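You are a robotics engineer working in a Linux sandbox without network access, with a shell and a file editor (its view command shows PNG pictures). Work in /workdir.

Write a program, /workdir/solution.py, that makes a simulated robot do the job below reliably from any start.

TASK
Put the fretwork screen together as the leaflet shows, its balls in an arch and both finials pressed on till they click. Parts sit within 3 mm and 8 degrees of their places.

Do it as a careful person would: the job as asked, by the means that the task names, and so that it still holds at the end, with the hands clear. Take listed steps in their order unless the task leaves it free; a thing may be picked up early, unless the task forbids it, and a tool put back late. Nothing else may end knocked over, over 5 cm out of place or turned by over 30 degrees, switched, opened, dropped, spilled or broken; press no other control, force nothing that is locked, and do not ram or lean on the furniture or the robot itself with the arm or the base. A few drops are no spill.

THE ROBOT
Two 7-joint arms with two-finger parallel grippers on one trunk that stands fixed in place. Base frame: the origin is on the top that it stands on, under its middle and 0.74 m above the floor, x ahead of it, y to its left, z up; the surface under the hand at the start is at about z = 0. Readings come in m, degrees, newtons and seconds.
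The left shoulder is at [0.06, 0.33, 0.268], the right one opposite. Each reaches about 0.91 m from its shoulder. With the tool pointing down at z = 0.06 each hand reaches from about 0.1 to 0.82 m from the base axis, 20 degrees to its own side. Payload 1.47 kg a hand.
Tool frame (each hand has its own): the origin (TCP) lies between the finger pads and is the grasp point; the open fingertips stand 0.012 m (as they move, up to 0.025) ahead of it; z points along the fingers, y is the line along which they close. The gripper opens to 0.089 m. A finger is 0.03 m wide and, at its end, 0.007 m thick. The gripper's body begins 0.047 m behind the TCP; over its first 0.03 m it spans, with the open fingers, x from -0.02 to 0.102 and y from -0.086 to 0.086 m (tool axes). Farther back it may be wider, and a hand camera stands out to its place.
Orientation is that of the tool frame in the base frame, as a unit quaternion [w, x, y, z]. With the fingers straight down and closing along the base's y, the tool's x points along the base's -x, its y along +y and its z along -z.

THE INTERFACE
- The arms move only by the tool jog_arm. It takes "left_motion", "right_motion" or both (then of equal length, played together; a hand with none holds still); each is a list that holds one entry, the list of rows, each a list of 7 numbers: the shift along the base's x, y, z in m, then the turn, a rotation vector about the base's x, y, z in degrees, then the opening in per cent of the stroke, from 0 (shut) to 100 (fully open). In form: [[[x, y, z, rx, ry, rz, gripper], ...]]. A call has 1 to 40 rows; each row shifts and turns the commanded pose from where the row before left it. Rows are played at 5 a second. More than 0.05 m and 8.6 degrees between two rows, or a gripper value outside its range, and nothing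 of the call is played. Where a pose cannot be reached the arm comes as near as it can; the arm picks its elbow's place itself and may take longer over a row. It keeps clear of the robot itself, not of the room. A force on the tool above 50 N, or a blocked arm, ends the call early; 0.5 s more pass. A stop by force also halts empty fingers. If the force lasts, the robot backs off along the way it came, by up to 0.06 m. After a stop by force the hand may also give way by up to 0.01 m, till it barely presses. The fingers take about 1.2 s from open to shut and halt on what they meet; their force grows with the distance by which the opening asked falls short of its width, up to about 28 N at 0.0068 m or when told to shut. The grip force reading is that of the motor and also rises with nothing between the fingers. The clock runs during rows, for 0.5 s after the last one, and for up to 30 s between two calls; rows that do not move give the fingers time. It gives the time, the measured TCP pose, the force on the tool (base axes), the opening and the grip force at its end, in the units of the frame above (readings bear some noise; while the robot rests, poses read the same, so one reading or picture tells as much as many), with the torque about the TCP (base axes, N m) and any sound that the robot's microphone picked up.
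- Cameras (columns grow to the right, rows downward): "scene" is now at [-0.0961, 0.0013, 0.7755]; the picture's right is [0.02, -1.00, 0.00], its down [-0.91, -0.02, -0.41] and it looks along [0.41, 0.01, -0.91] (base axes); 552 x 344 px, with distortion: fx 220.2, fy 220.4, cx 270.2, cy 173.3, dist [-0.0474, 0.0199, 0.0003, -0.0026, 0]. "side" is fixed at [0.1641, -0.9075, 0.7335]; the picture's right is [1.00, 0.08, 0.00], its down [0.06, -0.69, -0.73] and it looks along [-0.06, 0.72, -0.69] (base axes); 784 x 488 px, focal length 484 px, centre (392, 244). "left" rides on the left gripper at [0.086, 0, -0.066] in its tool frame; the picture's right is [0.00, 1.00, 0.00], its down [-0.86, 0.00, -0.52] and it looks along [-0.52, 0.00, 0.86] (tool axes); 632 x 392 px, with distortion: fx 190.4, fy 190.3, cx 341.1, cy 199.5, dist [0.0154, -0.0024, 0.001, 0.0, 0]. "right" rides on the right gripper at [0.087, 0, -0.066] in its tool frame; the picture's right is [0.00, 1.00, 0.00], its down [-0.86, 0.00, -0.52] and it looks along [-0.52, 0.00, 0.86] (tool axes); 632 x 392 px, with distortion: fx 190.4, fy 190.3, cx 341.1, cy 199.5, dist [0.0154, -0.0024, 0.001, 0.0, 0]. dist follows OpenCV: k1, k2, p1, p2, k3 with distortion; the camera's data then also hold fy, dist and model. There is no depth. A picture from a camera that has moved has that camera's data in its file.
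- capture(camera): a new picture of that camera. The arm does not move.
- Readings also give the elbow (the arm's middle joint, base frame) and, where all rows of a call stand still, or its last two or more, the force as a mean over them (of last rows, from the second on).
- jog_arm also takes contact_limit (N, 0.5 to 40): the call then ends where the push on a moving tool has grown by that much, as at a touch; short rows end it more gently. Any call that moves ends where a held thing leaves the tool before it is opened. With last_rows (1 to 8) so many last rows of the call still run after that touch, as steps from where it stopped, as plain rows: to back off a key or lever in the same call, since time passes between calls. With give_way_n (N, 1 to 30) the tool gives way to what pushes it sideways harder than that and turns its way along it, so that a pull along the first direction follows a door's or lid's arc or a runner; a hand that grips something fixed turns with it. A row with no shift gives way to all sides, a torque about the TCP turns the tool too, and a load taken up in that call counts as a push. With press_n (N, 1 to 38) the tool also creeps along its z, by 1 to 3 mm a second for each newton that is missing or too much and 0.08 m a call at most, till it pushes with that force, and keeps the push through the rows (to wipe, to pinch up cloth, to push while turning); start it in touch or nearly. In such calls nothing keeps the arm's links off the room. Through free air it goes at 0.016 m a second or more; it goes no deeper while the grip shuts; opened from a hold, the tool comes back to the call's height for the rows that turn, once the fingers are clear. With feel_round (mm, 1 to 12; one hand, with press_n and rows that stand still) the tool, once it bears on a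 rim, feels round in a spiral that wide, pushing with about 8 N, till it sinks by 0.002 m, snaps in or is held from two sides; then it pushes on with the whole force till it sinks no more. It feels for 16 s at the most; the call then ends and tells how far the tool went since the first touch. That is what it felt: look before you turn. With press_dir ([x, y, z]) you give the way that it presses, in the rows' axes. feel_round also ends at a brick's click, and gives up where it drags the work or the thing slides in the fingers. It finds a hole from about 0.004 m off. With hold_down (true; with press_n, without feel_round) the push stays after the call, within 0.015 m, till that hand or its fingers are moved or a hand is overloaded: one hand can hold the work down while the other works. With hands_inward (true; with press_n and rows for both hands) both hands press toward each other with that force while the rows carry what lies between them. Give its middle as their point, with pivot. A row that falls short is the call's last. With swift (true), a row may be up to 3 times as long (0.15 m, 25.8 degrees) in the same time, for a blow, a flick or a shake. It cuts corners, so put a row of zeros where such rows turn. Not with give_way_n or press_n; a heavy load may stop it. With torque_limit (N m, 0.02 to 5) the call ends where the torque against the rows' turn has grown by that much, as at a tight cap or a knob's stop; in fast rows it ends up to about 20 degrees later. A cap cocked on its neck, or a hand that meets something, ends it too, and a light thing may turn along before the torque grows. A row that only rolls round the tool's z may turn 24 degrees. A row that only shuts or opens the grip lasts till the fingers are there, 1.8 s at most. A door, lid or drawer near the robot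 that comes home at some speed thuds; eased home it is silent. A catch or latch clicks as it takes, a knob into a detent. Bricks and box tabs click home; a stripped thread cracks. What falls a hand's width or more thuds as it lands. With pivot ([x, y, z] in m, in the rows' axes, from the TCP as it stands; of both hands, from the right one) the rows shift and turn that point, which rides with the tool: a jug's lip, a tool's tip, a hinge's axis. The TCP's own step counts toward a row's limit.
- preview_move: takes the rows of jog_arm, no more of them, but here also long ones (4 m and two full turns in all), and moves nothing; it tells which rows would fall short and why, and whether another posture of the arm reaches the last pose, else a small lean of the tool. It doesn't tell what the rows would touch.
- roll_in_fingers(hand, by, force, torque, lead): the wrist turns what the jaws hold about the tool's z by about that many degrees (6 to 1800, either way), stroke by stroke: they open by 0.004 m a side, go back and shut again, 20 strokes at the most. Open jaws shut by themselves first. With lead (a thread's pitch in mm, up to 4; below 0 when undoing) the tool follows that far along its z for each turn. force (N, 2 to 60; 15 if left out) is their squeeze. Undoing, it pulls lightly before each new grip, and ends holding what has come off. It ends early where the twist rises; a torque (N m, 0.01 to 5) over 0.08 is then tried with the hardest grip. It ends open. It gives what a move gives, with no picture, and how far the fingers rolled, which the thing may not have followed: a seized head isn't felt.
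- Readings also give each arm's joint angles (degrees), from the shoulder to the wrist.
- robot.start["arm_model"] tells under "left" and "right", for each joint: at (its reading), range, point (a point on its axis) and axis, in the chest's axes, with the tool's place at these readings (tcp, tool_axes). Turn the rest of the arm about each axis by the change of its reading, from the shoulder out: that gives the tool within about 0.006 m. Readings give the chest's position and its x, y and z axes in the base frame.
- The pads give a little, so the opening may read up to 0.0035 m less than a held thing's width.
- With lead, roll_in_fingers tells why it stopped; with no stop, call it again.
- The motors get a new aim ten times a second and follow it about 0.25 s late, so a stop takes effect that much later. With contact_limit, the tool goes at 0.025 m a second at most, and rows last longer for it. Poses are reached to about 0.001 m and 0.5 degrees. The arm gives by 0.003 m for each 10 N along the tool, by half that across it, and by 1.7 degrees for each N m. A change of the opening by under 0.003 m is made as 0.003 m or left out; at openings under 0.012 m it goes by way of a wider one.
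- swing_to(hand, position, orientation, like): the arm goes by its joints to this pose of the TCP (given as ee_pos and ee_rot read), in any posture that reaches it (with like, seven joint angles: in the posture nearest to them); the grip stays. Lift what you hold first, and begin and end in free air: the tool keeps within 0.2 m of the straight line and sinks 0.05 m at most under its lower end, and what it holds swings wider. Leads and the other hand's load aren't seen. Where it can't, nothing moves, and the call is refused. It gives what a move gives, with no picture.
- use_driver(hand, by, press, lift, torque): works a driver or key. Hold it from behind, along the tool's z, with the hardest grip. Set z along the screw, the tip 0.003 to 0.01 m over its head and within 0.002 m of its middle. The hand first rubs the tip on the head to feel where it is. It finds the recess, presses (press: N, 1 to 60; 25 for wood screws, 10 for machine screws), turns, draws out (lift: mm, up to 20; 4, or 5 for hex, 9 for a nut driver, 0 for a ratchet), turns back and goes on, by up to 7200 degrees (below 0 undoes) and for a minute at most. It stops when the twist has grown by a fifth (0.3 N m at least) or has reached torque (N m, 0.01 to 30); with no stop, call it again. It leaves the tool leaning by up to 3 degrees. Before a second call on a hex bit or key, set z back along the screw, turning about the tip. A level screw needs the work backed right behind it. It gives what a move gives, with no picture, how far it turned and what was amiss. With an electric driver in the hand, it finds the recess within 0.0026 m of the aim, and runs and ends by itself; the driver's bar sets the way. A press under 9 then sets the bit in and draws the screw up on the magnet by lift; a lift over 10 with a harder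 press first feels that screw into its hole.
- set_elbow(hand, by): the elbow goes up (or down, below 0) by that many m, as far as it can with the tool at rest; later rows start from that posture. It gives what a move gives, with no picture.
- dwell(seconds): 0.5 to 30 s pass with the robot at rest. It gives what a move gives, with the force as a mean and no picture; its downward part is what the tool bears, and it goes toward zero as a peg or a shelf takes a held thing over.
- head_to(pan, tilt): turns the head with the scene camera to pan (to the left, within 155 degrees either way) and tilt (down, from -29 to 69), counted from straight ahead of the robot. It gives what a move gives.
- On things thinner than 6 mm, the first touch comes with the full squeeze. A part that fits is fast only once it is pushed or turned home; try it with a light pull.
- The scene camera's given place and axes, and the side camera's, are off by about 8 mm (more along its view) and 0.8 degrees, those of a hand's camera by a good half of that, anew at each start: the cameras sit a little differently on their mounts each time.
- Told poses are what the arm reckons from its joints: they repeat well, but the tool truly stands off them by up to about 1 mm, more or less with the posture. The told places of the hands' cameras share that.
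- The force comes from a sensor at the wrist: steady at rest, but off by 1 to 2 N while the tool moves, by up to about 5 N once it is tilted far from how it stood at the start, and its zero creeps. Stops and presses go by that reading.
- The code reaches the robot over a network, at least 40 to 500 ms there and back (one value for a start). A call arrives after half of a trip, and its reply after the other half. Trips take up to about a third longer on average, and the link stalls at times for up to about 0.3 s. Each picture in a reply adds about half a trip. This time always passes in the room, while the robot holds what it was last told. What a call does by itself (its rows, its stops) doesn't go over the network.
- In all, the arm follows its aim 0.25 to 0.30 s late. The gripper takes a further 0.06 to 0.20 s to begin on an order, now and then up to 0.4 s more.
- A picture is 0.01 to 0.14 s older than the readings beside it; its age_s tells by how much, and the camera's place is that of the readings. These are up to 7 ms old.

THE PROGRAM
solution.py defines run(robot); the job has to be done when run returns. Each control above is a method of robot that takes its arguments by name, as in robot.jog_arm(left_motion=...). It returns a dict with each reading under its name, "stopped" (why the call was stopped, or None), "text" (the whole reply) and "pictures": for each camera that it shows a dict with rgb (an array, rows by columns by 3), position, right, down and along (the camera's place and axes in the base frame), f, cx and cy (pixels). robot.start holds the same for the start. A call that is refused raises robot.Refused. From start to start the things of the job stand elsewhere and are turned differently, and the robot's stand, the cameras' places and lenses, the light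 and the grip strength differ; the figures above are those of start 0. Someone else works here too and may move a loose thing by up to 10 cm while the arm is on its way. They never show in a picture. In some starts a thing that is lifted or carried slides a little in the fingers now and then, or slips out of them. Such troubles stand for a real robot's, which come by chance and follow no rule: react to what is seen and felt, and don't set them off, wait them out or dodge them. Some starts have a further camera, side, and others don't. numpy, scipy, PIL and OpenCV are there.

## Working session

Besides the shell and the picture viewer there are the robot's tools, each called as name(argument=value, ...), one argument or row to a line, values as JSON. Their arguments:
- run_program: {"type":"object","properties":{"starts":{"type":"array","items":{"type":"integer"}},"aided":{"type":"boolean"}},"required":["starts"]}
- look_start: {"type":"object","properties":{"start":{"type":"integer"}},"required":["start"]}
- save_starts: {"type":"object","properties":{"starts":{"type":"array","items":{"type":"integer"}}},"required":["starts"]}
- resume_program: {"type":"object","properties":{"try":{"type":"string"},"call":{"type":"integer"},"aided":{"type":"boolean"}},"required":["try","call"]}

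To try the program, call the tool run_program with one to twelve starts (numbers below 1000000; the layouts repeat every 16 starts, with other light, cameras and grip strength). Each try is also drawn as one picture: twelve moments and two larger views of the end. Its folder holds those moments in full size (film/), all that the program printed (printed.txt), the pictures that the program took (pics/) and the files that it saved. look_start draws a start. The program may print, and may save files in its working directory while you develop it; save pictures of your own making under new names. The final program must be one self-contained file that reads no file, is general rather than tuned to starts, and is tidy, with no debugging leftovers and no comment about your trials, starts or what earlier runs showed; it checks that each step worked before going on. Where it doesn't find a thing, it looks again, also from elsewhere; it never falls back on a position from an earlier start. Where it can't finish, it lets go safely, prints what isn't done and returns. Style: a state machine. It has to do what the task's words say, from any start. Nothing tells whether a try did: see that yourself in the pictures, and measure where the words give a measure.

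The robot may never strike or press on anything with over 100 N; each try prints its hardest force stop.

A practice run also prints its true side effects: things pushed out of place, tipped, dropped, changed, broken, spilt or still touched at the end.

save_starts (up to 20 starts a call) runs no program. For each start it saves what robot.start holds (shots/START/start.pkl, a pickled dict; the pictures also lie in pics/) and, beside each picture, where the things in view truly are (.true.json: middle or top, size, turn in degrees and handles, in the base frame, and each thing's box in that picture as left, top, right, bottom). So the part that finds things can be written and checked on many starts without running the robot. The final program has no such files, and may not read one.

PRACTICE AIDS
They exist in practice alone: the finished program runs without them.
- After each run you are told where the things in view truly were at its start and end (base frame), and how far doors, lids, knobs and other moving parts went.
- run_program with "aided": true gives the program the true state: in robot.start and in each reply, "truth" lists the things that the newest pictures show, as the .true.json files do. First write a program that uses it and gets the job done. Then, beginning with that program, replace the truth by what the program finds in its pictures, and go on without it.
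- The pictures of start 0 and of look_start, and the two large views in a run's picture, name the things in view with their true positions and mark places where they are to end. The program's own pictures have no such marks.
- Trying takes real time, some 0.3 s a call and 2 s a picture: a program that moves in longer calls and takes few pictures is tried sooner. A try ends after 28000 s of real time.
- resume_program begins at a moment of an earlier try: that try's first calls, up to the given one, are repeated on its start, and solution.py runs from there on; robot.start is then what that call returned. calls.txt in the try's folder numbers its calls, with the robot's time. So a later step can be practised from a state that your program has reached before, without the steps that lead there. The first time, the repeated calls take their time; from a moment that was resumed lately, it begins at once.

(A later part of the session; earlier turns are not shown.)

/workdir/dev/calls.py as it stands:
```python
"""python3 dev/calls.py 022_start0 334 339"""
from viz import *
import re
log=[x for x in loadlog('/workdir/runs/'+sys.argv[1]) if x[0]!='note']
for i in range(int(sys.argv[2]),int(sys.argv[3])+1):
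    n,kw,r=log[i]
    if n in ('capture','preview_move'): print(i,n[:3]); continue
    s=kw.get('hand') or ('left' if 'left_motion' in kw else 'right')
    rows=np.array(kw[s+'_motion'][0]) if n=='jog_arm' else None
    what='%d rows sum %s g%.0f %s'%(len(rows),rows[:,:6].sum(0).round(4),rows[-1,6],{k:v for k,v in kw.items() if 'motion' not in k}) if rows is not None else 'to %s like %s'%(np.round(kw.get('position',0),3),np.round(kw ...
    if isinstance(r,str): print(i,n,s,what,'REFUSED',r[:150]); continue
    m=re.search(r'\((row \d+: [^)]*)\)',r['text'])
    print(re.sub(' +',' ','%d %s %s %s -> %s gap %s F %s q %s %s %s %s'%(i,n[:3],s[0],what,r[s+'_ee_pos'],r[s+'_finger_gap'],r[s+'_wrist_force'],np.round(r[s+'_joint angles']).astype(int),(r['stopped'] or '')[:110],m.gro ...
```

```bash
cd /workdir; cat src/80_job.py
```

```text
# ----------------------------------------------------------------------------- the job

class Job:
    """The state machine: each state is a method that returns the next one."""
    PATIENCE = 15       # setbacks and detours in a row that end the job
    SWEEPS = ((0.36, 40), (0.12, -40), (0.5, -70), (0.0, 70))

    def __init__(self, robot):
        self.bench = Bench()
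        self.body = Body(robot, self.bench)
        self.hand = self.body.hands[0]
        self.part = self.plan = None    # the part in work and the plan to take it
        self.seat = None                # its seat; none if it is only to be moved aside
        self.spots = []                 # places to look at for missing parts
        self.searched = []              # and those that have been looked at
        self.sweeps = list(self.SWEEPS)
        self.setbacks = 0
        self.refusals = 0               # setbacks with the part that is now in the hand

    def run(self):
        state = self.orient
        while state:
            print(f'== {state.__name__} {self.seat and (self.seat.kind, float(self.seat.place[0, 3]))} clock {self.body.readings["clock"]} cpu {time.process_time():.0f} call {len(self.body.robot.log) - sum(entry[0] == "note" for entry in self.body.robot.log) - 1}')  # DEV
            try:
                state = state()
            except (Setback, self.body.robot.Refused) as setback:
                print(f'Setback: {setback}')
                self.setbacks += 1
                state = self.recover
            if state and self.setbacks > self.PATIENCE:
                state = self.finish

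    def use(self, hand):
        hand.other.rest()
        self.hand = hand
        return hand

    def hands_for(self, point):
        """Both hands, the one on the point's side first."""
        return sorted(self.body.hands, key=lambda hand: abs(hand.arm.shoulder[1] - point[1]))

    def looks(self, hand, viewpoints):
        """Pictures from those of some viewpoints that the hand gets to."""
        views = []
        self.use(hand).grip(STROKE)
        for viewpoint in viewpoints:
            try:
                views.append(hand.look_at(*viewpoint))
            except Setback as setback:
                print(f'A view is left out: {setback}')
        return views

    # --- getting to know the table

    def note_edges(self, views, margin):
        """Note the walls, with as much of a margin as leaves the arms where they are."""
        spheres = np.vstack([hand.spheres() for hand in self.body.hands])
        self.bench.edges = [(edge, wall, min(margin, -(apply(inverse(edge), spheres[:, :3])[:, 0] + spheres[:, 3]).max() - 0.01))
                            for edge, wall in table_edges(views)]

    def orient(self):
        """Fold the arms out of the way and find the walls, the leaflet and the jig with the head."""
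        body, bench = self.body, self.bench
        views = {camera: body.view(camera, body.robot.start['pictures'][camera]) for camera in ('scene', 'left', 'right')}
        views = [view for camera, view in views.items() if body.whites[camera][0][1] > 300]
        self.note_edges(views, 0.025)
        for hand in body.hands:
            hand.move(shifted(hand.T, Z * max(0.33 - hand.T[2, 3], 0.01)))
        for hand in sorted(body.hands, key=lambda hand: -hand.T[1, 3] * hand.arm.mirror):
            hand.rest()
        body.call('head_to', pan=0, tilt=66)
        overview = body.view('scene')
        self.note_edges(views + [overview], 0.025)
        bench.put('leaflet', leaflet_pose([overview]))
        strips = lattice((-0.1, 0.1, 0.01), (-0.03, 0.031, 0.06), 0.01)
        rails = [T for _, T in plank_poses([overview], 'red', SHAPES['top rail'].high, 2)]
        bench.put('bottom rail', max(rails, key=lambda T: colour_map([overview], 'pale', apply(T, strips)).mean()))
        return self.survey

    def calibrate(self, hand):
        """Look at the bottom rail from four sides; that gives its pose and the true place of the hand's camera."""
        shape, side = SHAPES['bottom rail'], -hand.arm.mirror
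        top = self.bench.rail.T[:3, 3] + shape.high * Z
        views = self.looks(hand, [(top + X * 0.03, 0.3, -90 * side, 10), (top, 0.31, 180, 25),
                                  (top, 0.31, 90 * side, 25), (top + X * 0.04, 0.3, 0, -10)])
        for guess in 0.008 * np.vstack([np.zeros(3), np.eye(3), -np.eye(3)]):
            correction = pose(guess)
            T = plank_poses(remounted(views, correction), 'red', shape.high, 1, near=top, radius=0.032)[0][1]
            for reach in (0.02, 0.01, 0.004):
                fit = Fit(shape, T, remounted(views, correction), (8, 8, 0.3, 0.1, 0.1, 3), reach, mount=(5, 5, 5, 0.6, 0.6, 0.6))
                T, correction = fit.T, correction @ fit.mount
            print(f'   calibrated {hand.side} q{fit.quality:.2f} {T[:3, 3].round(4)} {yaw_of(T):.2f}')  # DEV
            if len(views) > 2 and fit.quality > 0.7:
                break
        else:
            raise Setback('the bottom rail is not clearly seen')
        hand.rail, hand.correction = T @ flat_pose(0, 0, 0, 180 * (T[1, 0] < 0)), correction
        self.body.robot.note('correction', hand.side, hand.correction)  # DEV
        self.bench.put('bottom rail', hand.rail)
        self.bench.put('jig', hand.rail)
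        return remounted(views, correction)

    def sweep(self, hand, x, twist, inner):
        """Pictures of the table on one hand's side."""
        side = -hand.arm.mirror
        end = self.bench.edges[1 if side > 0 else 2][0][1, 3]
        stations = np.linspace(self.bench.rail.T[1, 3] + side * inner, end - side * 0.14, 3)
        return self.looks(hand, [(np.array([x, y, 0.02]), 0.34, side * yaw + twist, 8) for y, yaw in zip(stations, (130, 180, -150))])

    def survey(self):
        """Find everything on the table."""
        bench, views = self.bench, []
        for hand in self.body.hands[::-1]:
            views += self.calibrate(hand) + self.sweep(hand, 0.25, 0, 0.2)
        places = upright_places(views, bench.ground(), 7, bench.screens())
        if len(places):
            middle = np.median(places, 0) * [1, 1, 0] + 0.085 * Z
            views += self.looks(self.hands_for(middle)[0], [(middle, 0.29, yaw, 35) for yaw in (130, 175, -145)])
        self.note_edges(views, 0)
        bench.put('leaflet', leaflet_pose(views, bench.of_kind('leaflet')[0].T[:2, 3], (0.045, 0.04), 0.003))
        self.spots = bench.review(views)
        bench.surveyed = True
        self.body.robot.note('surveyed')  # DEV
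        return self.choose

    def search(self):
        """Look for missing parts: round the places where they may be, then all over the table."""
        bench = self.bench
        if self.spots:
            spot = self.spots.pop(0) * [1, 1, 0] + 0.03 * Z
            views = self.looks(self.hands_for(spot)[0], [(spot, 0.25, yaw, 35) for yaw in (70, 180, -70)])
            self.searched.append(spot)
            spots = bench.review(views, spot, 0.25)
            self.note_spots(spots if len(self.searched) < 6 else [])
        else:
            x, twist = self.sweeps.pop(0)
            hands = [self.hand, self.hand.other]
            self.note_spots(bench.review([view for hand in hands for view in self.sweep(hand, x, twist, 0.08)]))
        if not bench.wanted(*PART_KINDS):
            self.spots = []
        return self.choose

    def note_spots(self, spots):
        for spot in spots:
            if all(np.linalg.norm((spot - other)[:2]) > 0.03 for other in self.searched + self.spots):
                self.spots.append(spot)

    def lose(self, part, spot):
        """Forget where a part is, and set about finding it."""
        if part in self.bench.things:
            self.bench.things.remove(part)
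        if part.seat:
            part.seat.part = None
        self.part, self.spots, self.searched, self.sweeps = None, [spot], [], list(self.SWEEPS)

    # --- building

    def goal_at(self, hand, seat):
        poses = [hand.rail @ seat.place @ flat_pose(0, 0, 0, yaw) for yaw in range(0, 360, PINCHES[seat.kind].spin)]
        return Goal(poses, seat.entry, *((seat.entry - 0.028, False) if seat.kind == 'ball' else (0.009, True)))

    def seat_for(self, part):
        """Of the empty seats for a part the highest, and of those the farthest from it."""
        seats = [seat for seat in self.bench.seats if seat.kind == part.kind and not seat.part]
        return max(seats, key=lambda seat: (seat.place[2, 3], np.linalg.norm(apply(self.bench.rail.T, seat.place[:3, 3]) - part.middle)))

    def find_plan(self, part, seat):
        """A hand and its plan to take a part, and to bring it to the seat if there is one; or None."""
        plans = ((hand, plan(hand, part, seat and self.goal_at(hand, seat), tight=tight))
                 for tight in (False, True) for hand in self.hands_for(part.middle))
        return next((found for found in plans if found[1]), None)

    def assign(self, part, seat):
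        found = self.find_plan(part, seat)
        if found:
            self.use(found[0])
            self.part, self.seat, self.plan, self.refusals = part, seat, found[1], 0
        return found

    def stays_in_reach(self, part):
        """Whether a part can be left where it is till its turn comes."""
        if part.kind in UPRIGHTS:
            return bool(self.find_plan(part, self.seat_for(part)))
        if self.bench.is_behind_screen(part) and self.setbacks < self.PATIENCE / 2:
            return False
        return any(plan(hand, part, extra=self.bench.finished_screen()) for hand in self.hands_for(part.middle))

    def choose(self):
        """Pick the next seat in the leaflet's order and a part for it.

        Parts that the growing screen would put out of reach are dealt with first."""
        bench, self.part = self.bench, None
        self.body.robot.note('bench', [(t.kind, t.T, t.seat and bench.seats.index(t.seat)) for t in bench.things], bench.edges)  # DEV
        if bench.wanted(*PART_KINDS) and (self.spots or self.sweeps):
            return self.search
        for part in bench.loose('top rail', *SMALL_PARTS):
            part.stays_in_reach = part.stays_in_reach or self.stays_in_reach(part)
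        cramped = [part for part in bench.loose('top rail', *SMALL_PARTS) if not part.stays_in_reach]
        if cramped:
            return self.make_room(cramped)
        empty = [seat for seat in bench.seats if seat.part is None]
        empty = [seat for seat in empty if seat.step == empty[0].step]
        parts = sorted(bench.loose(*{seat.kind for seat in empty}),
                       key=lambda part: (part.tilt < 20, np.linalg.norm(part.middle - bench.rail.middle)))
        if not parts:
            return self.finish
        parts = [part for part in parts if bench.has_fallen_by_screen(part)] or parts
        if any(self.assign(part, self.seat_for(part)) for part in parts):
            return self.fetch
        return self.make_room(parts)

    def make_room(self, parts):
        """Go on by moving one of some parts aside, or else what lies beside it."""
        if any(self.assign(part, None) for part in parts + self.bench.neighbours(parts[0])):
            return self.fetch
        self.part = parts[self.setbacks % len(parts)]
        return self.free

    def free(self):
        """Push a part that leaves no room for the fingers out into the open."""
        part = self.part
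        for hand in self.hands_for(part.middle) * (not part.stands_in_hole):
            ways = followable(hand, ways_to_shove(hand, part), hand.work_space(0), 9)[0]
            if ways:
                shove(self.use(hand), part, ways)
                self.setbacks += 1
                self.lose(part, part.middle)
                return self.choose
        for hand in self.body.hands:
            hand.failures = []
        raise Setback(f'there is no room to grip the {part.kind}')

    def fetch(self):
        take(self.hand, self.part, self.plan.ways, self.plan.bend)
        return self.place if self.seat else self.put_aside

    def locate(self, view):
        """The pose that the part is to have, as this close view shows its seat."""
        hand, seat, view = self.hand, self.seat, view.rigid()
        held = hand.part.shape.solids(view.tool @ hand.hold)
        rail = Fit(SHAPES['bottom rail'], hand.rail, [view], (1.5, 1.5, 0.7, 0.2, 0.2, 0.4), 0.004,
                   self.bench.screens([self.bench.rail]) + held)
        print(f'   rail q{rail.quality:.2f} n{rail.seen} moved {1000 * (rail.T - hand.rail)[:3, 3].round(4)} turned {turn_between(hand.rail, rail.T).round(2)}')  # DEV
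        self.body.robot.note('fit', 'rail', 'bottom rail', rail.T)  # DEV
        return (rail.T if rail.quality > 0.4 else hand.rail) @ seat.place

    def place(self):
        snaps = self.body.snaps
        set_down(self.hand, self.goal_at(self.hand, self.seat), self.locate)
        self.seat.receive(self.part, self.body.snaps > snaps)
        return self.check

    def sits(self, seat, views):
        """Whether the views show the seat's part within a few millimetres of its place."""
        part = seat.part
        part.T = spun(self.hand.rail @ seat.place, part.T, part.kind)
        fit = Fit(part.shape, part.T, [view.rigid() for view in views], (1.5, 1.5, 2, 1, 1, 1), 0.004, self.bench.screens([part]))
        print(f'   check {part.kind} q{fit.quality:.2f} n{fit.seen} off {1000 * (apply(fit.T, part.shape.middle) - part.middle).round(4)}')  # DEV
        self.body.robot.note('fit', 'check', part.kind, fit.T)  # DEV
        return fit.quality > 0.4 and np.linalg.norm(apply(fit.T, part.shape.middle) - part.middle) < 0.005

    def check(self):
        """See that the part sits in its seat; a doubtful picture is followed by others from both sides."""
        seat, hand = self.seat, self.hand
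        sides = [(self.part.middle, 0.2, yaw, 50) for yaw in (180, 150, 0, -150)]
        if not self.sits(seat, [hand.look()]) and not any(self.sits(seat, self.looks(hand, [side])) for side in sides):
            self.lose(self.part, self.part.middle)
            raise Setback(f'the {seat.kind} is not in its seat')
        if not seat.home:
            return self.press
        self.setbacks = 0
        return self.choose

    def press(self):
        press_home(self.hand, self.part)
        self.seat.home = True
        return self.check

    def places_aside(self):
        """Goals in the open that the held part can be brought to."""
        hand, part = self.hand, self.part
        spins = range(0, 360, {'ball': 30, 'finial': 30, 'top rail': 180}.get(part.kind, 360))
        for T in self.bench.free_places(part):
            middle = apply(T, part.shape.middle) * [1, 1, 0]
            goal = Goal([flat_pose(*middle, yaw) @ shifted(T, -middle) for yaw in spins], 0, 0.017, False)
            if followable(hand, ways_to_set(hand, part, hand.hold, hand.pinch, goal), hand.work_space(hand.pinch.width), 3)[0]:
                yield goal

    def put_aside(self):
        """Set the held part down in the open, or else where it came from, to be taken anew."""
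        hand, part, self.seat = self.hand, self.part, None
        goals = [] if part.stands_in_hole else list(self.places_aside())
        goals.append(Goal([part.T], TENON * part.stands_in_hole, 0.009, part.stands_in_hole))
        goal = next((goal for goal in goals[:-1] if self.stays_in_reach(Thing(part.kind, goal.poses[0]))), goals[0])
        print('   aside', part.kind, part.T[:3, 3].round(3), '->', goal.poses[0][:3, 3].round(3))  # DEV
        hand.failures.append(part.T @ inverse(hand.hold))
        self.bench.vacated.append(part.middle)
        set_down(hand, goal)
        self.setbacks += 1
        self.lose(part, part.middle)
        return self.choose

    # --- trouble and the end

    def note_drop(self):
        """The part has left the fingers; from right over its seat it may have dropped in, which is then checked."""
        hand, part = self.hand, self.part
        hand.part, part.T = None, hand.T @ hand.hold
        hand.grip(hand.pinch.width + LET_GO)
        if self.seat and np.linalg.norm((hand.rail @ self.seat.place - part.T)[:2, 3]) < 0.015:
            part.T = spun(hand.rail @ self.seat.place, part.T, part.kind)
            self.bench.things.append(part)
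            self.seat.receive(part)
        else:
            self.lose(part, part.middle)

    def recover(self):
        """Draw back from a setback and take up the job where that has left it."""
        hand, part = self.hand, self.part
        if hand.attempt is not None:
            hand.failures.append(hand.attempt)
            hand.attempt = None
        if hand.part:
            hand.play([np.zeros(6)] * 4)
            if not has_hold(hand):
                self.note_drop()
        elif part and not part.seat:
            self.lose(part, part.middle)
        if hand.way_out:
            hand.draw_back()
        elif self.setbacks > 1:
            hand.back_off()
        if not self.bench.surveyed:
            return self.orient
        if hand.part:
            self.refusals += 1
            return self.place if self.seat and self.refusals < 3 else self.put_aside
        return self.check if self.part else self.choose

    def finish(self):
        """Let go safely, take the hands away and tell what is not done."""
        for hand in (self.hand, self.hand.other):
            try:
                hand.draw_back()
                if hand.part:
                    hand.jog(shifted(hand.T, -Z * hand.T[2, 3]), pace=0.005, contact_limit=3)
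                    hand.way_out, hand.part = (backed(hand.T, STANDOFF), hand.gap + LET_GO), None
                    hand.draw_back()
                hand.rest()
            except (Setback, self.body.robot.Refused) as setback:
                print(f'Setback: {setback}')
        undone = [f'{seat.kind} {"pressed home" if seat.part else "set in"}' for seat in self.bench.seats if not (seat.part and seat.home)]
        print(f'Not done: {", ".join(undone)}.' if undone else 'The screen is together.')


def run(robot):
    Job(robot).run()
```

```bash
cd /workdir; cat src/70_handling.py
```

```text
# ----------------------------------------------------------------------------- taking and setting down

# width: between the pads; height: of the pinch over the part's foot; insets: of the pinch from the
# fingertips, the best first; spin: the turns about its axis after which the part looks the same;
# side: how far from the middle of the pads towards their corner; roll: how far off square to the axis
Pinch = collections.namedtuple('Pinch', 'width height insets spin side roll', defaults=[0, 0])
PINCHES = {**dict.fromkeys(SHOULDERS, Pinch(0.012, 0.128, (0.017, 0.011, 0.005), 15)),
           'post': Pinch(0.028, 0.13, (0.018, 0.011), 90),
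           'ball': Pinch(0.035, 0.016, (0.01, 0.006), 15),
           'finial': Pinch(0.026, 0.018, (0.009, 0.006), 15),
           'top rail': Pinch(0.036, 0.009, (0.006, 0.0035), 180)}

# line: the tool's poses before, at and after the act; hold: the part's pose in the tool frame
Way = collections.namedtuple('Way', 'cost line hold pinch opening')

# ways: to take a part; bend: of the wrist till the part is let go
Plan = collections.namedtuple('Plan', 'ways bend')

# poses: of the part, all as good; entry: as for a seat; leeway: how far above the pose it may be let go;
# snug: whether it has to be worked in
Goal = collections.namedtuple('Goal', 'poses entry leeway snug')

STANDOFF = 0.06
TIGHT = 0.0015          # the least clearance of the fingers
LET_GO = 0.014          # how far the fingers open to let go
TOUCH = 5.0             # the force that counts as a touch
NUDGE = 14.0            # the force that leads a part along a chamfer
FIRM = 45.0             # the hardest push on a finial


def backed(T, length):
    return T @ pose(-Z * length)


def crowding(gaps):
    return 8000 * np.maximum(0.012 - gaps, 0)


def line_gaps(space, lines):
    lines = np.asarray(lines)
    return space.tool_gaps(lines.reshape(-1, 4, 4)).reshape(lines.shape[:2]).min(1)


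def rare_pinches(kind):
    """Pinches for a part that leaves no room for the usual one."""
    usual = PINCHES[kind]
    if kind in SHOULDERS:
        shoulder = SHOULDERS[kind] / 1000
        return ([Pinch(0.012, height, (0.003,) if side else (0.006, 0.004, 0.0025), 15, side)
                 for height in np.arange(0.146, shoulder + 0.016, -0.018) for side in (0, -0.01, 0.01)]
                + [Pinch(0.019, height, (0.007, 0.004), 15) for height in np.arange(0.033, shoulder, 0.02)])
    if kind == 'post':
        return ([Pinch(0.028, height, (0.011, 0.006), 90, side) for height in (0.13, 0.1, 0.07, 0.04) for side in (0, -0.008, 0.008)]
                + [Pinch(0.012, 0.16, (0.009, 0.005), 15, side) for side in (-0.004, 0.004)])
    if kind == 'ball':
        return [usual._replace(roll=roll) for roll in (0, -20, 20, -40, 40, 90)]
    if kind == 'finial':
        return [pinch._replace(side=side) for side in (0, -0.008, 0.008)
                for pinch in [usual] + [Pinch(0.04, 0.02, (0.008, 0.006), 180, 0, roll) for roll in (-90, 90)]]
    return [usual, Pinch(0.036, 0.0155, (0.005, 0.002), 180)]


@functools.cache
def holds(pinch):
    """All ways to make a pinch: the tool's poses in the part's frame."""
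    return np.array([pose(Z * pinch.height, turn(Z * spin) @ turn(X * pinch.roll) @ tool_axes(0, lean))
                     @ pose((pinch.side, 0, inset - finger_reach(pinch.width)))
                     for lean in range(-150, 151, 15) for spin in np.arange(0, 360, pinch.spin) for inset in pinch.insets])


def frames(part):
    """The poses that stand for the part as it lies; a ball's bore has two ends."""
    if PINCHES[part.kind].spin > 15:
        return [part.T]
    axes = [part.T[:3, 2]] + [-part.T[:3, 2]] * (part.kind == 'ball')
    return [part.shape.centred(part.middle, axis, X if abs(axis[2]) > 0.97 else Z) for axis in axes]


def awkwardness(hand, part, T, hold):
    """What speaks against a grip, given as the tool's pose and the part's in the tool frame.

    A small part is best seen along its bore, and a long one best held from its top with its foot in sight."""
    eye, cost = hand.mount[:3, 3], 1.5 * angle(T[:3, 2], -Z) + hand.grudge(T)
    if part.kind in SMALL_PARTS:
        return cost + 150 * np.linalg.norm(np.cross(unit(apply(hold, part.shape.middle) - eye), hold[:3, 2]))
    return cost + angle(hold[:3, 2], -Z) + 5 * max(angle(hold[:3, 3] - eye, hand.mount[:3, 2]) - 35, 0) * (part.kind in UPRIGHTS)


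def ways_to_take(hand, part, pinch, spares, extra=()):
    """The grips with a pinch that the gripper has room for, with its fingers wider by one of the spares."""
    tools = holds(pinch)
    grips = np.concatenate([frame @ tools for frame in frames(part)])
    chosen = np.flatnonzero(grips[:, 2, 2] < -0.45)
    if len(chosen):
        chosen = chosen[hand.work_space(pinch.width + spares[-1], [part] * bool(pinch.roll), extra).tool_gaps(grips[chosen]) > TIGHT]
    if not len(chosen):
        return []
    lift = TENON + 0.016 if part.kind in UPRIGHTS else 0.03
    lines_in = [[backed(T, back) for back in np.linspace(0, STANDOFF, 5)] for T in grips[chosen]]
    lifts = line_gaps(hand.work_space(pinch.width, [part], extra), [[shifted(T, Z * up) for up in (lift / 2, lift)] for T in grips[chosen]])
    ways, done = [], np.zeros(len(chosen), bool)
    for squeeze, spare in enumerate(spares):
        roomy = hand.work_space(pinch.width + spare, [part] + hand.bench.of_kind('board'), extra)
        roomy.solids = roomy.solids[1:]
        costs = 50 * squeeze + crowding(line_gaps(roomy, lines_in))
        fits = ~done & (np.minimum(lifts, line_gaps(hand.work_space(pinch.width + spare, (), extra), lines_in)) > TIGHT)
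        done |= fits & (costs < 50)
        for i in np.flatnonzero(fits):
            T, hold, rank = lines_in[i][0], inverse(tools[chosen[i] % len(tools)]), chosen[i] % len(pinch.insets)
            cost = costs[i] + awkwardness(hand, part, T, hold) + 40 * rank + 15000 * abs(pinch.side)
            ways.append(Way(cost, [lines_in[i][-1], T, shifted(T, Z * lift)], hold, pinch, pinch.width + spare))
    return ways


def clutter(hand, part, T, hold):
    """The share of a held part that its camera sees against things of the same colour."""
    eye = (T @ hand.mount)[:3, 3]
    points = apply(T @ hold, np.outer(np.linspace(0, 1, 8), part.shape.high * Z))
    alike = [solid for thing in hand.bench.things if thing.shape.colour == part.shape.colour and thing is not part
             for solid in thing.shape.solids(thing.T, 0.004)]
    return hidden(eye, points + 0.25 * unit(points - eye), alike).mean()


def ways_to_set(hand, part, hold, pinch, goal):
    """The ways to bring a held part down to a goal and to leave it there."""
    spaces = [hand.work_space(gap, [part]) for gap in (pinch.width, pinch.width + LET_GO)]
    hover = 0.06 if part.kind in UPRIGHTS else 0.02
    heights, ways = np.arange(0, goal.entry + hover + 0.004, 0.004), []
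    for T in goal.poses:
        tools = [shifted(T @ inverse(hold), Z * height) for height in heights]
        gaps = np.min([space.tool_gaps(tools) for space in spaces], 0)
        lowest = max(np.flatnonzero(gaps < (0.004 if goal.entry else 0)), default=-1) + 1
        if lowest < len(heights) and heights[lowest] < goal.leeway - 0.004:
            away = [backed(tools[lowest], back) for back in np.linspace(0, STANDOFF, 5)]
            if spaces[1].tool_gaps(away).min() > 0:
                cost = 1500 * heights[lowest] + crowding(gaps[min(lowest + 2, len(gaps) - 1):].min()) + hand.grudge(tools[lowest])
                cost += 250 * clutter(hand, part, tools[-1], hold) if part.kind in UPRIGHTS else 0
                ways.append(Way(cost, [tools[-1], tools[lowest], away[-1]], hold, pinch, pinch.width + LET_GO))
    return ways


def alike(a, b):
    return np.linalg.norm(turn_between(a.line[1], b.line[1])) < 20


def followable(hand, ways, space, count, surcharge=lambda way: 0):
    """Some good and unlike ways that the arm can follow, with the cost of its best and of what comes after."""
    tried, good, least = [], [], np.inf
    for way in sorted(ways, key=lambda way: way.cost):
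        if len(tried) >= 40 or len(good) >= count or (len(good) >= count / 3 and way.cost > least):
            break
        if not any(alike(way, other) for other in tried) and np.isfinite(surcharge(way)):
            tried.append(way)
            for strain, _ in space.postures_for(way.line, REST * hand.arm.signs)[:1]:
                good.append(way._replace(cost=way.cost + surcharge(way)))
                least = min(least, good[-1].cost + 0.5 * strain)
    return good, least


def plan(hand, part, goal=None, extra=(), tight=False):
    """The grips on a part that the arm can make and with which it can then reach the goal, or None.

    Grips that have failed twice are left out.  tight: whether rare pinches and a narrow opening have to do."""
    pinches, spares = (rare_pinches(part.kind), (0.022, 0.011, 0.006)) if tight else ([PINCHES[part.kind]], (0.022, 0.011))
    grips = [way for pinch in pinches if not (goal and (pinch.side or pinch.roll))
             for way in ways_to_take(hand, part, pinch, spares, extra) if hand.grudge(way.line[1]) < 2 * GRUDGE]
    for bend in (1, -1):
        space, onward = hand.work_space(pinches[0].width, [part], extra, bend), {}

        def cost_of_setting(way):
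            style = tuple(way.hold[:3, 2:].round(3).flat)
            if goal and style not in onward:
                onward[style] = followable(hand, ways_to_set(hand, part, way.hold, way.pinch, goal), space, 3)[1]
            return onward.get(style, 0)
        ways = followable(hand, grips, space, 12, cost_of_setting)[0]
        if ways:
            return Plan(ways, bend)
    return None


def spun(T, now, kind):
    """Of the poses that are as good as T for a part, the one nearest to its pose now."""
    if PINCHES[kind].spin <= 15:
        return axis_pose(T[:3, 3], T[:3, 2], now[:3, 0])
    return min((T @ flat_pose(0, 0, 0, yaw) for yaw in range(0, 360, PINCHES[kind].spin)),
               key=lambda other: np.linalg.norm(turn_between(now, other)))


def sight(hand, part, views):
    """Measure a part anew just before it is gripped."""
    fit = hand.bench.fit(part, [view.rigid() for view in views], 4 if len(views) == 1 else 2)
    print(f'   sight {part.kind} q{fit.quality:.2f} n{fit.seen} moved {1000 * (apply(fit.T, part.shape.middle) - part.middle).round(4)} turned {turn_between(part.T, fit.T).round(1)}')  # DEV
    hand.body.robot.note('fit', 'sight', part.kind, fit.T)  # DEV
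    if fit.quality < 0.4:
        raise Setback(f'the {part.kind} is no longer where it was')
    if part.kind == 'top rail' and len(views) == 1:     # its holes look alike, so go by its ends too
        ends = plank_poses(views, 'red', part.shape.high, 1, hand.bench.screens([part]), part.middle, 0.11)[0][1]
        print('   ends', (ends - fit.T)[:2, 3].round(3))  # DEV
        if distance(ends, fit.T) > 0.03:
            raise Setback('the top rail is no longer where it was')
    middle = apply(fit.T, part.shape.middle)
    if part.kind == 'ball' and angle(true_bore(views, middle, fit.T[:3, 2]), fit.T[:3, 2]) > 1:
        raise Setback('the ball does not lie as it seemed to')
    part.T = fit.T
    if part.kind in SMALL_PARTS and part.tilt < 12:
        part.T = part.shape.centred(middle, Z * np.sign(part.T[2, 2]), part.T[:3, 0])


def has_hold(hand):
    return -0.0045 < hand.gap - hand.pinch.width < 0.003


def off_the_table(T, gap):
    """A pose of the tool, raised as far as its fingertips need."""
    spheres = moved_spheres(T, gripper_spheres(gap))
    return shifted(T, Z * max(0.001 - (spheres[:, 2] - spheres[:, 3]).min(), 0))


def take(hand, part, ways, bend):
    """Grip a part and lift it."""
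    hand.grip(ways[0].opening)
    way = ways[hand.go([(way.cost, way.line) for way in ways], hand.work_space(ways[0].opening, [part], bend=bend))]
    print(f'   take {part.kind} {hand.side} lean {angle(way.hold[:3, 2], -Z):.0f} pinch {way.pinch[:2]} at {apply(way.hold, Z * way.pinch.height).round(3)} cost {way.cost:.0f} opening {way.opening:.3f} z {way.line[1][:3, 2].round(2)} yaw {yaw_of(way.line[1]):.0f} q {hand.posture.round()}')  # DEV
    hand.attempt, hand.way_out, hand.pinch = way.line[1], (way.line[0], way.opening), way.pinch
    hand.grip(way.opening)
    part.T, views = way.line[1] @ way.hold, [hand.steady_look()]
    sight(hand, part, views)
    grip = off_the_table(part.T @ inverse(way.hold), way.pinch.width)
    hand.jog(backed(grip, STANDOFF - 0.008), grip, pace=0.005, settle=1, contact_limit=TOUCH)
    if distance(hand.T, grip) > 0.004:
        raise Setback(f'something is in the way of the {part.kind}')
    sight(hand, part, views + [hand.look()])
    grip = off_the_table(part.T @ inverse(way.hold), way.pinch.width)
    hand.jog(grip, pace=0.01, settle=1)
    if distance(hand.T, grip) > 0.003:
        raise Setback(f'the hand does not get to the {part.kind}')
    hand.grip(0)
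    if not has_hold(hand):
        raise Setback(f'the fingers closed to {hand.gap:.4f} m on the {part.kind}')
    hold, height = inverse(hand.T) @ part.T, way.pinch.height
    axis, point = unit(hold[:3, 2] * [1, bool(way.pinch.roll), 1]), apply(hold, Z * height) * [1, 0, 1]
    stop = hand.jog(shifted(hand.T, way.line[2][:3, 3] - way.line[1][:3, 3]), pace=0.005, settle=2, contact_limit=NUDGE)
    hand.way_out = (backed(hand.T, 0.03), way.opening)
    if stop or not has_hold(hand):
        raise Setback(f'the {part.kind} did not come up')
    hand.hold = hand.first_hold = axis_pose(point - axis * height, axis, hold[:3, 0] * [1, way.pinch.spin < 90, 1])
    hand.part, hand.way_out = part, None
    hand.bench.things.remove(part)


def measure_hold(hand, view):
    """See how the part sits in the fingers; that it has slid or tipped has to show plainly to be believed."""
    if not has_hold(hand):
        raise Setback(f'the {hand.part.kind} has left the fingers')
    part, view = hand.part, view.rigid(view.tool)
    spread = np.array((1.0, 0.7, 1.0) + {'ball': (4, 4, 4), 'finial': (3, 5, 3)}.get(part.kind, (0.4, 1.2, 0.4)))

    def fitted(hold, slide=np.zeros(3), tip=0, looser=1):
        pivot = apply(hold, Z * hand.pinch.height)
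        T = pose(pivot + slide, turn(Y * tip)) @ shifted(hold, -pivot)
        return Fit(part.shape, T, [view], spread * looser, 0.004, pivot=pivot + slide)
    fit = fitted(hand.hold)
    if part.kind in SMALL_PARTS:
        margin, changes = 0.1, [(length * way, 0) for length in (0.004, 0.009) for way in ring(8)[:, [0, 2, 1]]]
    else:
        as_gripped, margin = fitted(hand.first_hold), 0.25 if part.kind in SHOULDERS else 0.15
        fit = fit if fit.quality > as_gripped.quality + 0.08 else as_gripped
        changes = itertools.product(np.outer((0, 5, 10, 16, 24, -5, -12), view.tool[2, :3]) * [-0.001, 0, -0.001], (0, -6, 6, -14, 14))
    first = fit.quality  # DEV
    other = max((fitted(fit.first, slide, tip, (2, 1, 2, 1, 2, 1)) for slide, tip in changes), key=lambda other: other.quality)
    fit = other if other.quality > fit.quality + margin else fit
    print(f'   hold {part.kind} q{first:.2f} {"SLID" * bool(first != fit.quality)} q{fit.quality:.2f} n{fit.seen} gap {hand.gap:.4f} moved {1000 * (apply(fit.T, Z * hand.pinch.height) - apply(hand.hold, Z * hand.pinch.height)).round(4)} turned {turn_between(hand.hold, fit.T).round(1)}')  # DEV
    hand.body.robot.note('fit', 'hold', part.kind, view.tool @ fit.T, view.tool @ hand.hold)  # DEV
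    if fit.quality > 0.35:
        hand.hold = fit.T


def line_up(hand, goal, locate):
    """Bring the held part over its goal; returns the tool's pose with the part there, and how far above it to let go."""
    part, space = hand.part, hand.work_space(hand.pinch.width)
    for _ in range(4):
        ways = followable(hand, ways_to_set(hand, part, hand.hold, hand.pinch, goal), space, 9)[0]
        way = ways[hand.go([(way.cost, way.line) for way in ways], space)]
        hand.attempt, target = way.line[1], way.line[1] @ way.hold
        drop = target[2, 3] - goal.poses[0][2, 3]
        print(f'   set {part.kind} cost {way.cost:.0f} drop {drop:.3f} tool z {way.line[1][:3, 2].round(2)} x {way.line[1][:3, 0].round(2)} q {hand.posture.round()}')  # DEV
        view = hand.steady_look()
        measure_hold(hand, view)
        if part.kind == 'ball' and locate:      # it may have rolled between the pads
            middle = apply(hand.hold, part.shape.middle)
            rolled = part.shape.centred(middle, true_bore([view.rigid(view.tool)], middle, hand.hold[:3, 2]), hand.hold[:3, 0])
            part.T, hand.hold = part.T @ inverse(hand.hold) @ rolled, rolled
        target = spun(locate(view), target, part.kind) if locate else shifted(target, -Z * drop)
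        tool = target @ inverse(hand.hold)
        if distance(shifted(tool, Z * drop), way.line[1]) < 0.008 and np.linalg.norm(turn_between(tool, way.line[1])) < 6:
            return tool, drop
    raise Setback(f'the {part.kind} does not stay put in the fingers')


def lower(hand, height, snug):
    """Lower the tool to a height or a touch; a snug part that stops early is eased round its hole and then pushed."""
    hand.jog(shifted(hand.T, Z * (height - hand.T[2, 3])), pace=0.002, contact_limit=TOUCH)
    print(f'   touch: short {hand.T[2, 3] - height:.4f} force {hand.reading("wrist_force")}')  # DEV
    if snug and hand.T[2, 3] > height + 0.009:
        spiral = np.r_[np.linspace(0, 0.003, 24), 0][:, None] * heading(45 * np.arange(25))
        hand.play(np.hstack([np.diff(spiral, axis=0), np.zeros((24, 3))]), press_n=6, press_dir=[0, 0, -1])
        print(f'   eased: short {hand.T[2, 3] - height:.4f} force {hand.reading("wrist_force")}')  # DEV
    if snug and height + 0.001 < hand.T[2, 3] < height + 0.019:
        hand.jog(shifted(hand.T, Z * (height - hand.T[2, 3])), pace=0.002, contact_limit=NUDGE - TOUCH)


def set_down(hand, goal, locate=None):
    """Bring the held part to a goal and leave it there; locate gives the goal's pose from a close view.

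    Where the part meets a rim it is lifted and measured again, and then also tried a little to each side."""
    part = hand.part
    for ahead, aside in np.array([(0, 0), (0, 0), (2.5, 0), (-2.5, 0), (0, 2.5), (0, -2.5)]) / 1000:
        tool, drop = line_up(hand, goal, locate)
        tool, hand.way_out = shifted(tool, ahead * np.cross(tool[:3, 1], Z) + aside * tool[:3, 1]), (hand.T, None)
        above = shifted(tool, Z * (goal.entry + 0.006))
        hand.move(shifted(above, Z * 0.008), above, pace=0.008, settle=1)
        lower(hand, tool[2, 3] + (drop if drop > 0.001 else -0.002), goal.snug)
        print(f'   lowered: short {hand.T[2, 3] - tool[2, 3] - drop:.4f} lateral {1000 * (hand.T - tool)[:2, 3].round(4)} force {hand.reading("wrist_force")}')  # DEV
        target = tool @ hand.hold
        measure_hold(hand, hand.steady_look())
        miss = (hand.T @ hand.hold - target)[:3, 3]
        print(f'   miss {1000 * miss.round(4)}')  # DEV
        if miss[2] < goal.leeway and (np.linalg.norm(miss[:2]) < 0.009 or not goal.entry):
            break
        print('   RIM')  # DEV
        hand.draw_back()
    else:
        raise Setback(f'the {part.kind} does not go into its place')
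    opening = hand.pinch.width + LET_GO
    hand.grip(opening)
    part.T, hand.part, hand.way_out = target, None, (backed(hand.T, STANDOFF), opening)
    hand.bench.things.append(part)
    hand.draw_back()


def ways_to_shove(hand, part):
    """Strokes of the shut fingers that push a part towards the open; each way's hold is where the part ends."""
    spheres, gripper, ways = moved_spheres(part.T, part.shape.spheres()), gripper_spheres(0), []
    spaces, bounds = (hand.work_space(0), hand.work_space(0, [part])), hand.bench.solids([part])[1:] + hand.bench.brinks()
    along = part.T[:3, 0 if part.kind == 'top rail' else 2]
    for yaw, length in itertools.product(np.degrees(np.arctan2(along[1], along[0])) + np.arange(0, 360, 30), (0.02, 0.04, 0.09)):
        way = heading(yaw)
        room = np.array([[clearance(sphere[None, None, :3] + step * way, sphere[3:], bounds)[0] for sphere in spheres]
                         for step in np.linspace(0, length, 5)])
        gain = room[-1].mean() - room[0].mean()
        if gain < 0.002 or room.min() < min(room[0].min(), 0) - 0.003:
            continue
        tilts = [0 * X] + [tilt * heading(yaw + side) for tilt in (25, 45) for side in (0, 90, 180)]
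        offsets = (0, -0.05, 0.05) if part.kind in UPRIGHTS and abs(along @ way) < 0.7 else (0,)
        for tilt, spin, height, offset in itertools.product(tilts, range(0, 360, 90), (-0.005, 0.0055), offsets):
            point = part.middle + offset * along
            T = backed(pose(point, turn(tilt) @ tool_axes(yaw + spin)), finger_reach(0))
            tool = moved_spheres(T, gripper)
            rise = Z * (point[2] + height - (tool[:, 2] - tool[:, 3])[gripper[:, 2] > 0].min())
            apart, reach = tool[:, None, :3] + rise - spheres[:, :3], tool[:, 3:] + spheres[:, 3] + 0.003
            overlap = reach ** 2 - (np.cross(apart, way) ** 2).sum(-1)
            start = shifted(T, rise - way * (apart @ way + np.sqrt(np.abs(overlap)))[overlap > 0].max(initial=0))
            line = [backed(start, STANDOFF), start, shifted(start, way * length)]
            gap = min(space.tool_gaps(line_through(leg)).min() for space, leg in zip(spaces, (line[:2], line[1:])))
            if gap > TIGHT:
                cost = 8000 * (FAR - gain) + 600 * (length + abs(offset)) + np.linalg.norm(tilt) + 4000 * height + crowding(gap) / 2 + hand.grudge(start)
                ways.append(Way(cost, line, shifted(part.T, way * length), None, 0))
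    return ways


def shove(hand, part, ways):
    """Push a part along the table with the shut fingers."""
    hand.grip(0)
    way = ways[hand.go([(way.cost, way.line) for way in ways], hand.work_space(0))]
    print(f'   shove {part.kind} {hand.side} cost {way.cost:.0f} from {part.middle.round(3)} by {(way.hold - part.T)[:3, 3].round(3)} z {way.line[1][:3, 2].round(2)}')  # DEV
    hand.attempt, hand.way_out = way.line[1], (way.line[0], None)
    if hand.jog(way.line[1], pace=0.005, settle=1, contact_limit=TOUCH):
        raise Setback(f'something is in the way beside the {part.kind}')
    hand.jog(way.line[2], pace=0.003, settle=1, contact_limit=NUDGE)
    part.T, hand.way_out = way.hold, (backed(hand.T, STANDOFF), None)
    hand.failures.append(way.line[1])       # if the part has stayed, the next stroke is to differ
    hand.draw_back()


def press_home(hand, finial):
    """Press a finial down with the tips of the shut fingers till it clicks."""
    hand.grip(0)
    reach, snaps = finger_reach(0), hand.body.snaps
    touches = [pose(apply(finial.T, finial.shape.high * Z) + Z * reach, tool_axes(yaw)) for yaw in range(0, 360, 30)]
    space = hand.work_space(0, [finial])
    lines = [[backed(T, 0.04), backed(T, -0.008)] for T in touches]
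    choices = [(crowding(gap) + hand.grudge(line[1]), line) for line, gap in zip(lines, line_gaps(space, lines)) if gap > TIGHT]
    above, hand.attempt = choices[hand.go(choices, space)][1]
    fit = Fit(finial.shape, finial.T, [hand.steady_look().rigid()], (1.5, 1.5, 2, 2, 2, 1), 0.004, pivot=finial.T[:3, 3])
    print(f'   press: q{fit.quality:.2f} moved {1000 * (fit.T - finial.T)[:3, 3].round(4)}')  # DEV
    hand.body.robot.note('fit', 'press', 'finial', fit.T)  # DEV
    touch = pose(apply(fit.T if fit.quality > 0.4 else finial.T, finial.shape.high * Z) + Z * reach, above[:3, :3])
    hand.way_out = (above, None)
    hand.move(backed(touch, 0.01), pace=0.008, settle=1)
    hand.jog(backed(touch, -0.005), pace=0.0015, contact_limit=TOUCH)
    rest = hand.reading('wrist_force')[2]
    for _ in range(30):
        print(f'   pressing {hand.T[2, 3] - reach:.4f}', hand.reading('wrist_force'))  # DEV
        if (hand.body.snaps > snaps or hand.reading('wrist_force')[2] - rest > FIRM or hand.T[2, 3] < touch[2, 3] - 0.007
                or hand.play([-0.002 * np.r_[Z, 0, 0, 0]])):
            break
    hand.draw_back()
    if hand.body.snaps == snaps:
        raise Setback('the finial has not clicked')
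```

```bash
cd /workdir/dev; sed -n 1,30p flow.py; python3 flow.py 033_start65 585 645 | cut -c1-220 | head -80; cat letgo.py
```

```text
"""states, takes and setbacks of a run: python3 flow.py RUN c0 c1"""
import sys,re
L=open('/workdir/runs/%s/out.txt'%sys.argv[1]).read().split('\n'); c0,c1=int(sys.argv[2]),int(sys.argv[3]); on=False; out=[]
for l in L:
    if l.startswith('=='):
        c=int(l.split()[-1]); on=c0<=c<=c1
        if on and l.split()[1] not in('choose','recover','check'): out.append('\n%d %s'%(c,l.split()[1]))
    elif on and re.match(r'\s*(take|aside|shove|Setback|RIM|swing|heard|small|fallen|A view|preview: \w+ hand)',l):
        l=re.sub(r' +',' ',l.replace('np.float64','')).replace('[ ','[').replace(' ]',']').strip()
        if l.startswith('small') and float(l.split()[-1])<.5: continue
        l=re.sub(r' pinch.*cost',' cost',l); l=re.sub(r'preview:.*?\(row \d+: ([^;]*; short by [\d.]+).*',r'PRE \1',l)
        out.append(' | '+l[:130])
print(''.join(out))

588 fetch | take finial right lean 90 cost 206 opening 0.048 z [-0.07 -0.02 -1.] yaw 12 q [-33. -34. 74. 150. 44. 54. -6.]
599 place | Setback: the finial has left the fingers
606 press | heard snap | Setback: the right hand did not get through: stopped in row 5 (right hand): the held thing left the tool; the commanded pose is no
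616 press | Setback: the finial has not clicked
642 press | Setback: the finial has not clicked


# practice rig: let go of some parts on their way, to exercise finding and taking them anew
_move, _rng, _gone = Hand.move, None, collections.Counter()


def _letting_go(self, *poses, **options):
    global _rng
    _rng = _rng or np.random.default_rng(int(1e4 * np.abs(self.body.robot.start['left_ee_pos']).sum()))
    if self.part and distance(self.T, poses[-1]) > 0.1 and _gone[self.part.kind] < 1 and _rng.random() < 0.4:
        line = line_through([self.T, *poses], 0.03, 8)
        _gone[self.part.kind] += 1
        _move(self, *line[1:_rng.integers(2, len(line) + 1)], **options)
        print('   LETGO', self.part.kind, (self.T @ self.hold)[:3, 3].round(3))
        self.grip(self.gap + 0.012)
        raise Setback(f'the {self.part.kind} has left the fingers')
    return _move(self, *poses, **options)


Hand.move = _letting_go
```

```bash
cd /workdir; grep -n -A32 "call 599$" runs/033_start65/out.txt | cut -c1-260 | head -60; ls runs/033_start65 runs/033_start65/film; ls runs | grep 033; cd dev; python3 calls.py 033_start65 599 612 | cut -c1-300
```

```text
359:== place ('finial', 0.155) clock 1012.3 cpu 127 call 599
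360-   LETGO finial [0.187 0.104 0.204]
361-Setback: the finial has left the fingers
362-== recover ('finial', 0.155) clock 1024.7 cpu 127 call 603
363-== check ('finial', 0.155) clock 1027.4 cpu 127 call 605
364-   check finial q0.74 n57 off [0.6 1.8 1.6]
365-== press ('finial', 0.155) clock 1027.4 cpu 127 call 606
366-   heard snap
367-   stopped: stopped in row 5 (right hand): the held thing left the tool; the commanded pose is now the measured one [0.1975 0.0977 0.2364] [-0.2  0.4 -0.1]
368-Setback: the right hand did not get through: stopped in row 5 (right hand): the held thing left the tool; the commanded pose is now the measured one
369-== recover ('finial', 0.155) clock 1031.7 cpu 127 call 609
370-== check ('finial', 0.155) clock 1034.6 cpu 127 call 610
371-   check finial q0.03 n5 off [-0.1 -0.4 -0. ]
372-   check finial q0.72 n61 off [ 0.4 -1.7 -0.2]
373-== press ('finial', 0.155) clock 1043.8 cpu 128 call 616
374-   press: q0.86 moved [ 1.4 -1.  -1.1]
375-   stopped: stopped in row 10 (right hand): the force on the tool changed by as much as was asked; the commanded pose now lies on the row's line, as far along as the tool got [0.1895 0.1033 0.2341] [-0.2  0.6  0.8]
376-   pressing 0.2098 [-0.2  0.6  0.8]
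377-   pressing 0.2097 [-0.5  0.1  4. ]
378-   pressing 0.2095 [-0.5 -0.2  7.5]
379-   pressing 0.2094 [-0.4 -0.7 10.6]
380-   pressing 0.2093 [-0.9 -1.3 14.1]
381-   pressing 0.2093 [-0.6 -2.  17.3]
382-   pressing 0.2092 [-1.3 -2.2 20.8]
383-   pressing 0.2092 [-1.1 -2.3 23.9]
384-   pressing 0.2092 [-1.4 -2.3 26.9]
385-   pressing 0.2093 [-1.6 -2.8 30.6]
386-   pressing 0.2093 [-1.5 -2.6 33.5]
387-   pressing 0.2092 [-1.8 -3.2 36.6]
388-   pressing 0.2092 [-1.9 -2.8 38.2]
389-   pressing 0.2090 [-2.2 -3.3 41.5]
390-   pressing 0.2091 [-2.1 -3.3 44.4]
391-   pressing 0.2090 [-2.7 -3.  47.3]
runs/033_start65:
calls.txt
film
film.png
log.pkl
out.txt
pics
printed.txt
solution.py

runs/033_start65/film:
00_0s.png
01_33s.png
02_80s.png
03_147s.png
04_234s.png
05_337s.png
06_518s.png
07_711s.png
08_876s.png
09_1026s.png
10_1265s.png
11_1461s.png
033_start60
033_start65
033_start69
033_start70
033_start71
033_start72
033_start73
033_start74
033_start75
033_start76
599 jog r 8 rows sum [0. 0. 0.03 0. 0. 0. ] g0 {'contact_limit': 14.0} -> [0.3086, -0.1202, 0.0577] gap 0.0253 F [-0.4, 0.4, 0.3] q [-41 -29 84 151 44 48 -7] 
600 pre
601 jog r 40 rows sum [-0.0845 0.1765 0.1653 114.435 -16.3184 98.5781] g0 {} -> [0.2251, 0.0556, 0.2228] gap 0.0253 F [-0.3, 0.2, -0.1] q [-6 29 42 123 57 92 -141] 
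602 jog r 4 rows sum [-0.0233 0.0404 0. 0. 0. 0. ] g0 {} -> [0.2008, 0.0962, 0.2222] gap 0.0253 F [-0.3, 0.3, 0.0] q [-2 30 45 122 61 86 -140] 
603 jog r 2 rows sum [0. 0. 0. 0. 0. 0.] g42 {} -> [0.2012, 0.0962, 0.2223] gap 0.0372 F [-0.3, 0.3, 0.1] q [-2 30 45 122 61 86 -140] 
604 jog r 4 rows sum [0. 0. 0. 0. 0. 0.] g42 {} -> [0.2012, 0.0962, 0.2223] gap 0.0372 F [-0.2, 0.3, 0.1] q [-2 30 45 122 61 86 -140] 
605 jog r 2 rows sum [0. 0. 0. 0. 0. 0.] g45 {} -> [0.2012, 0.0962, 0.2222] gap 0.0405 F [-0.2, 0.4, 0.2] q [-2 30 45 122 61 86 -140] 
606 cap
607 jog r 2 rows sum [0. 0. 0. 0. 0. 0.] g0 {} -> [0.2013, 0.0972, 0.2261] gap 0.0 F [0.2, 2.1, 8.1] q [-2 30 45 122 61 86 -140] snap
608 pre
609 jog r 15 rows sum [-0.014 0.0072 0.0473 -0.1265 -93.4745 46.4638] g0 {} -> [0.1975, 0.0977, 0.2364] gap 0.0 F [-0.2, 0.4, -0.1] q [3 20 47 115 45 84 -140] stopped in row 5 (right hand): the held thing left the tool; the commanded pose is now the measured one 
610 jog r 10 rows sum [0. 0. 0.05 0. 0. 0. ] g0 {'contact_limit': 12} -> [0.1976, 0.0975, 0.2865] gap 0.0 F [-0.2, 0.6, 0.1] q [1 15 48 112 48 90 -136] 
611 cap
612 jog r 2 rows sum [0. 0. 0. 0. 0. 0.] g100 {} -> [0.1975, 0.0974, 0.286] gap 0.0885 F [-0.2, 0.6, 0.1] q [1 15 48 112 48 90 -136] 
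```

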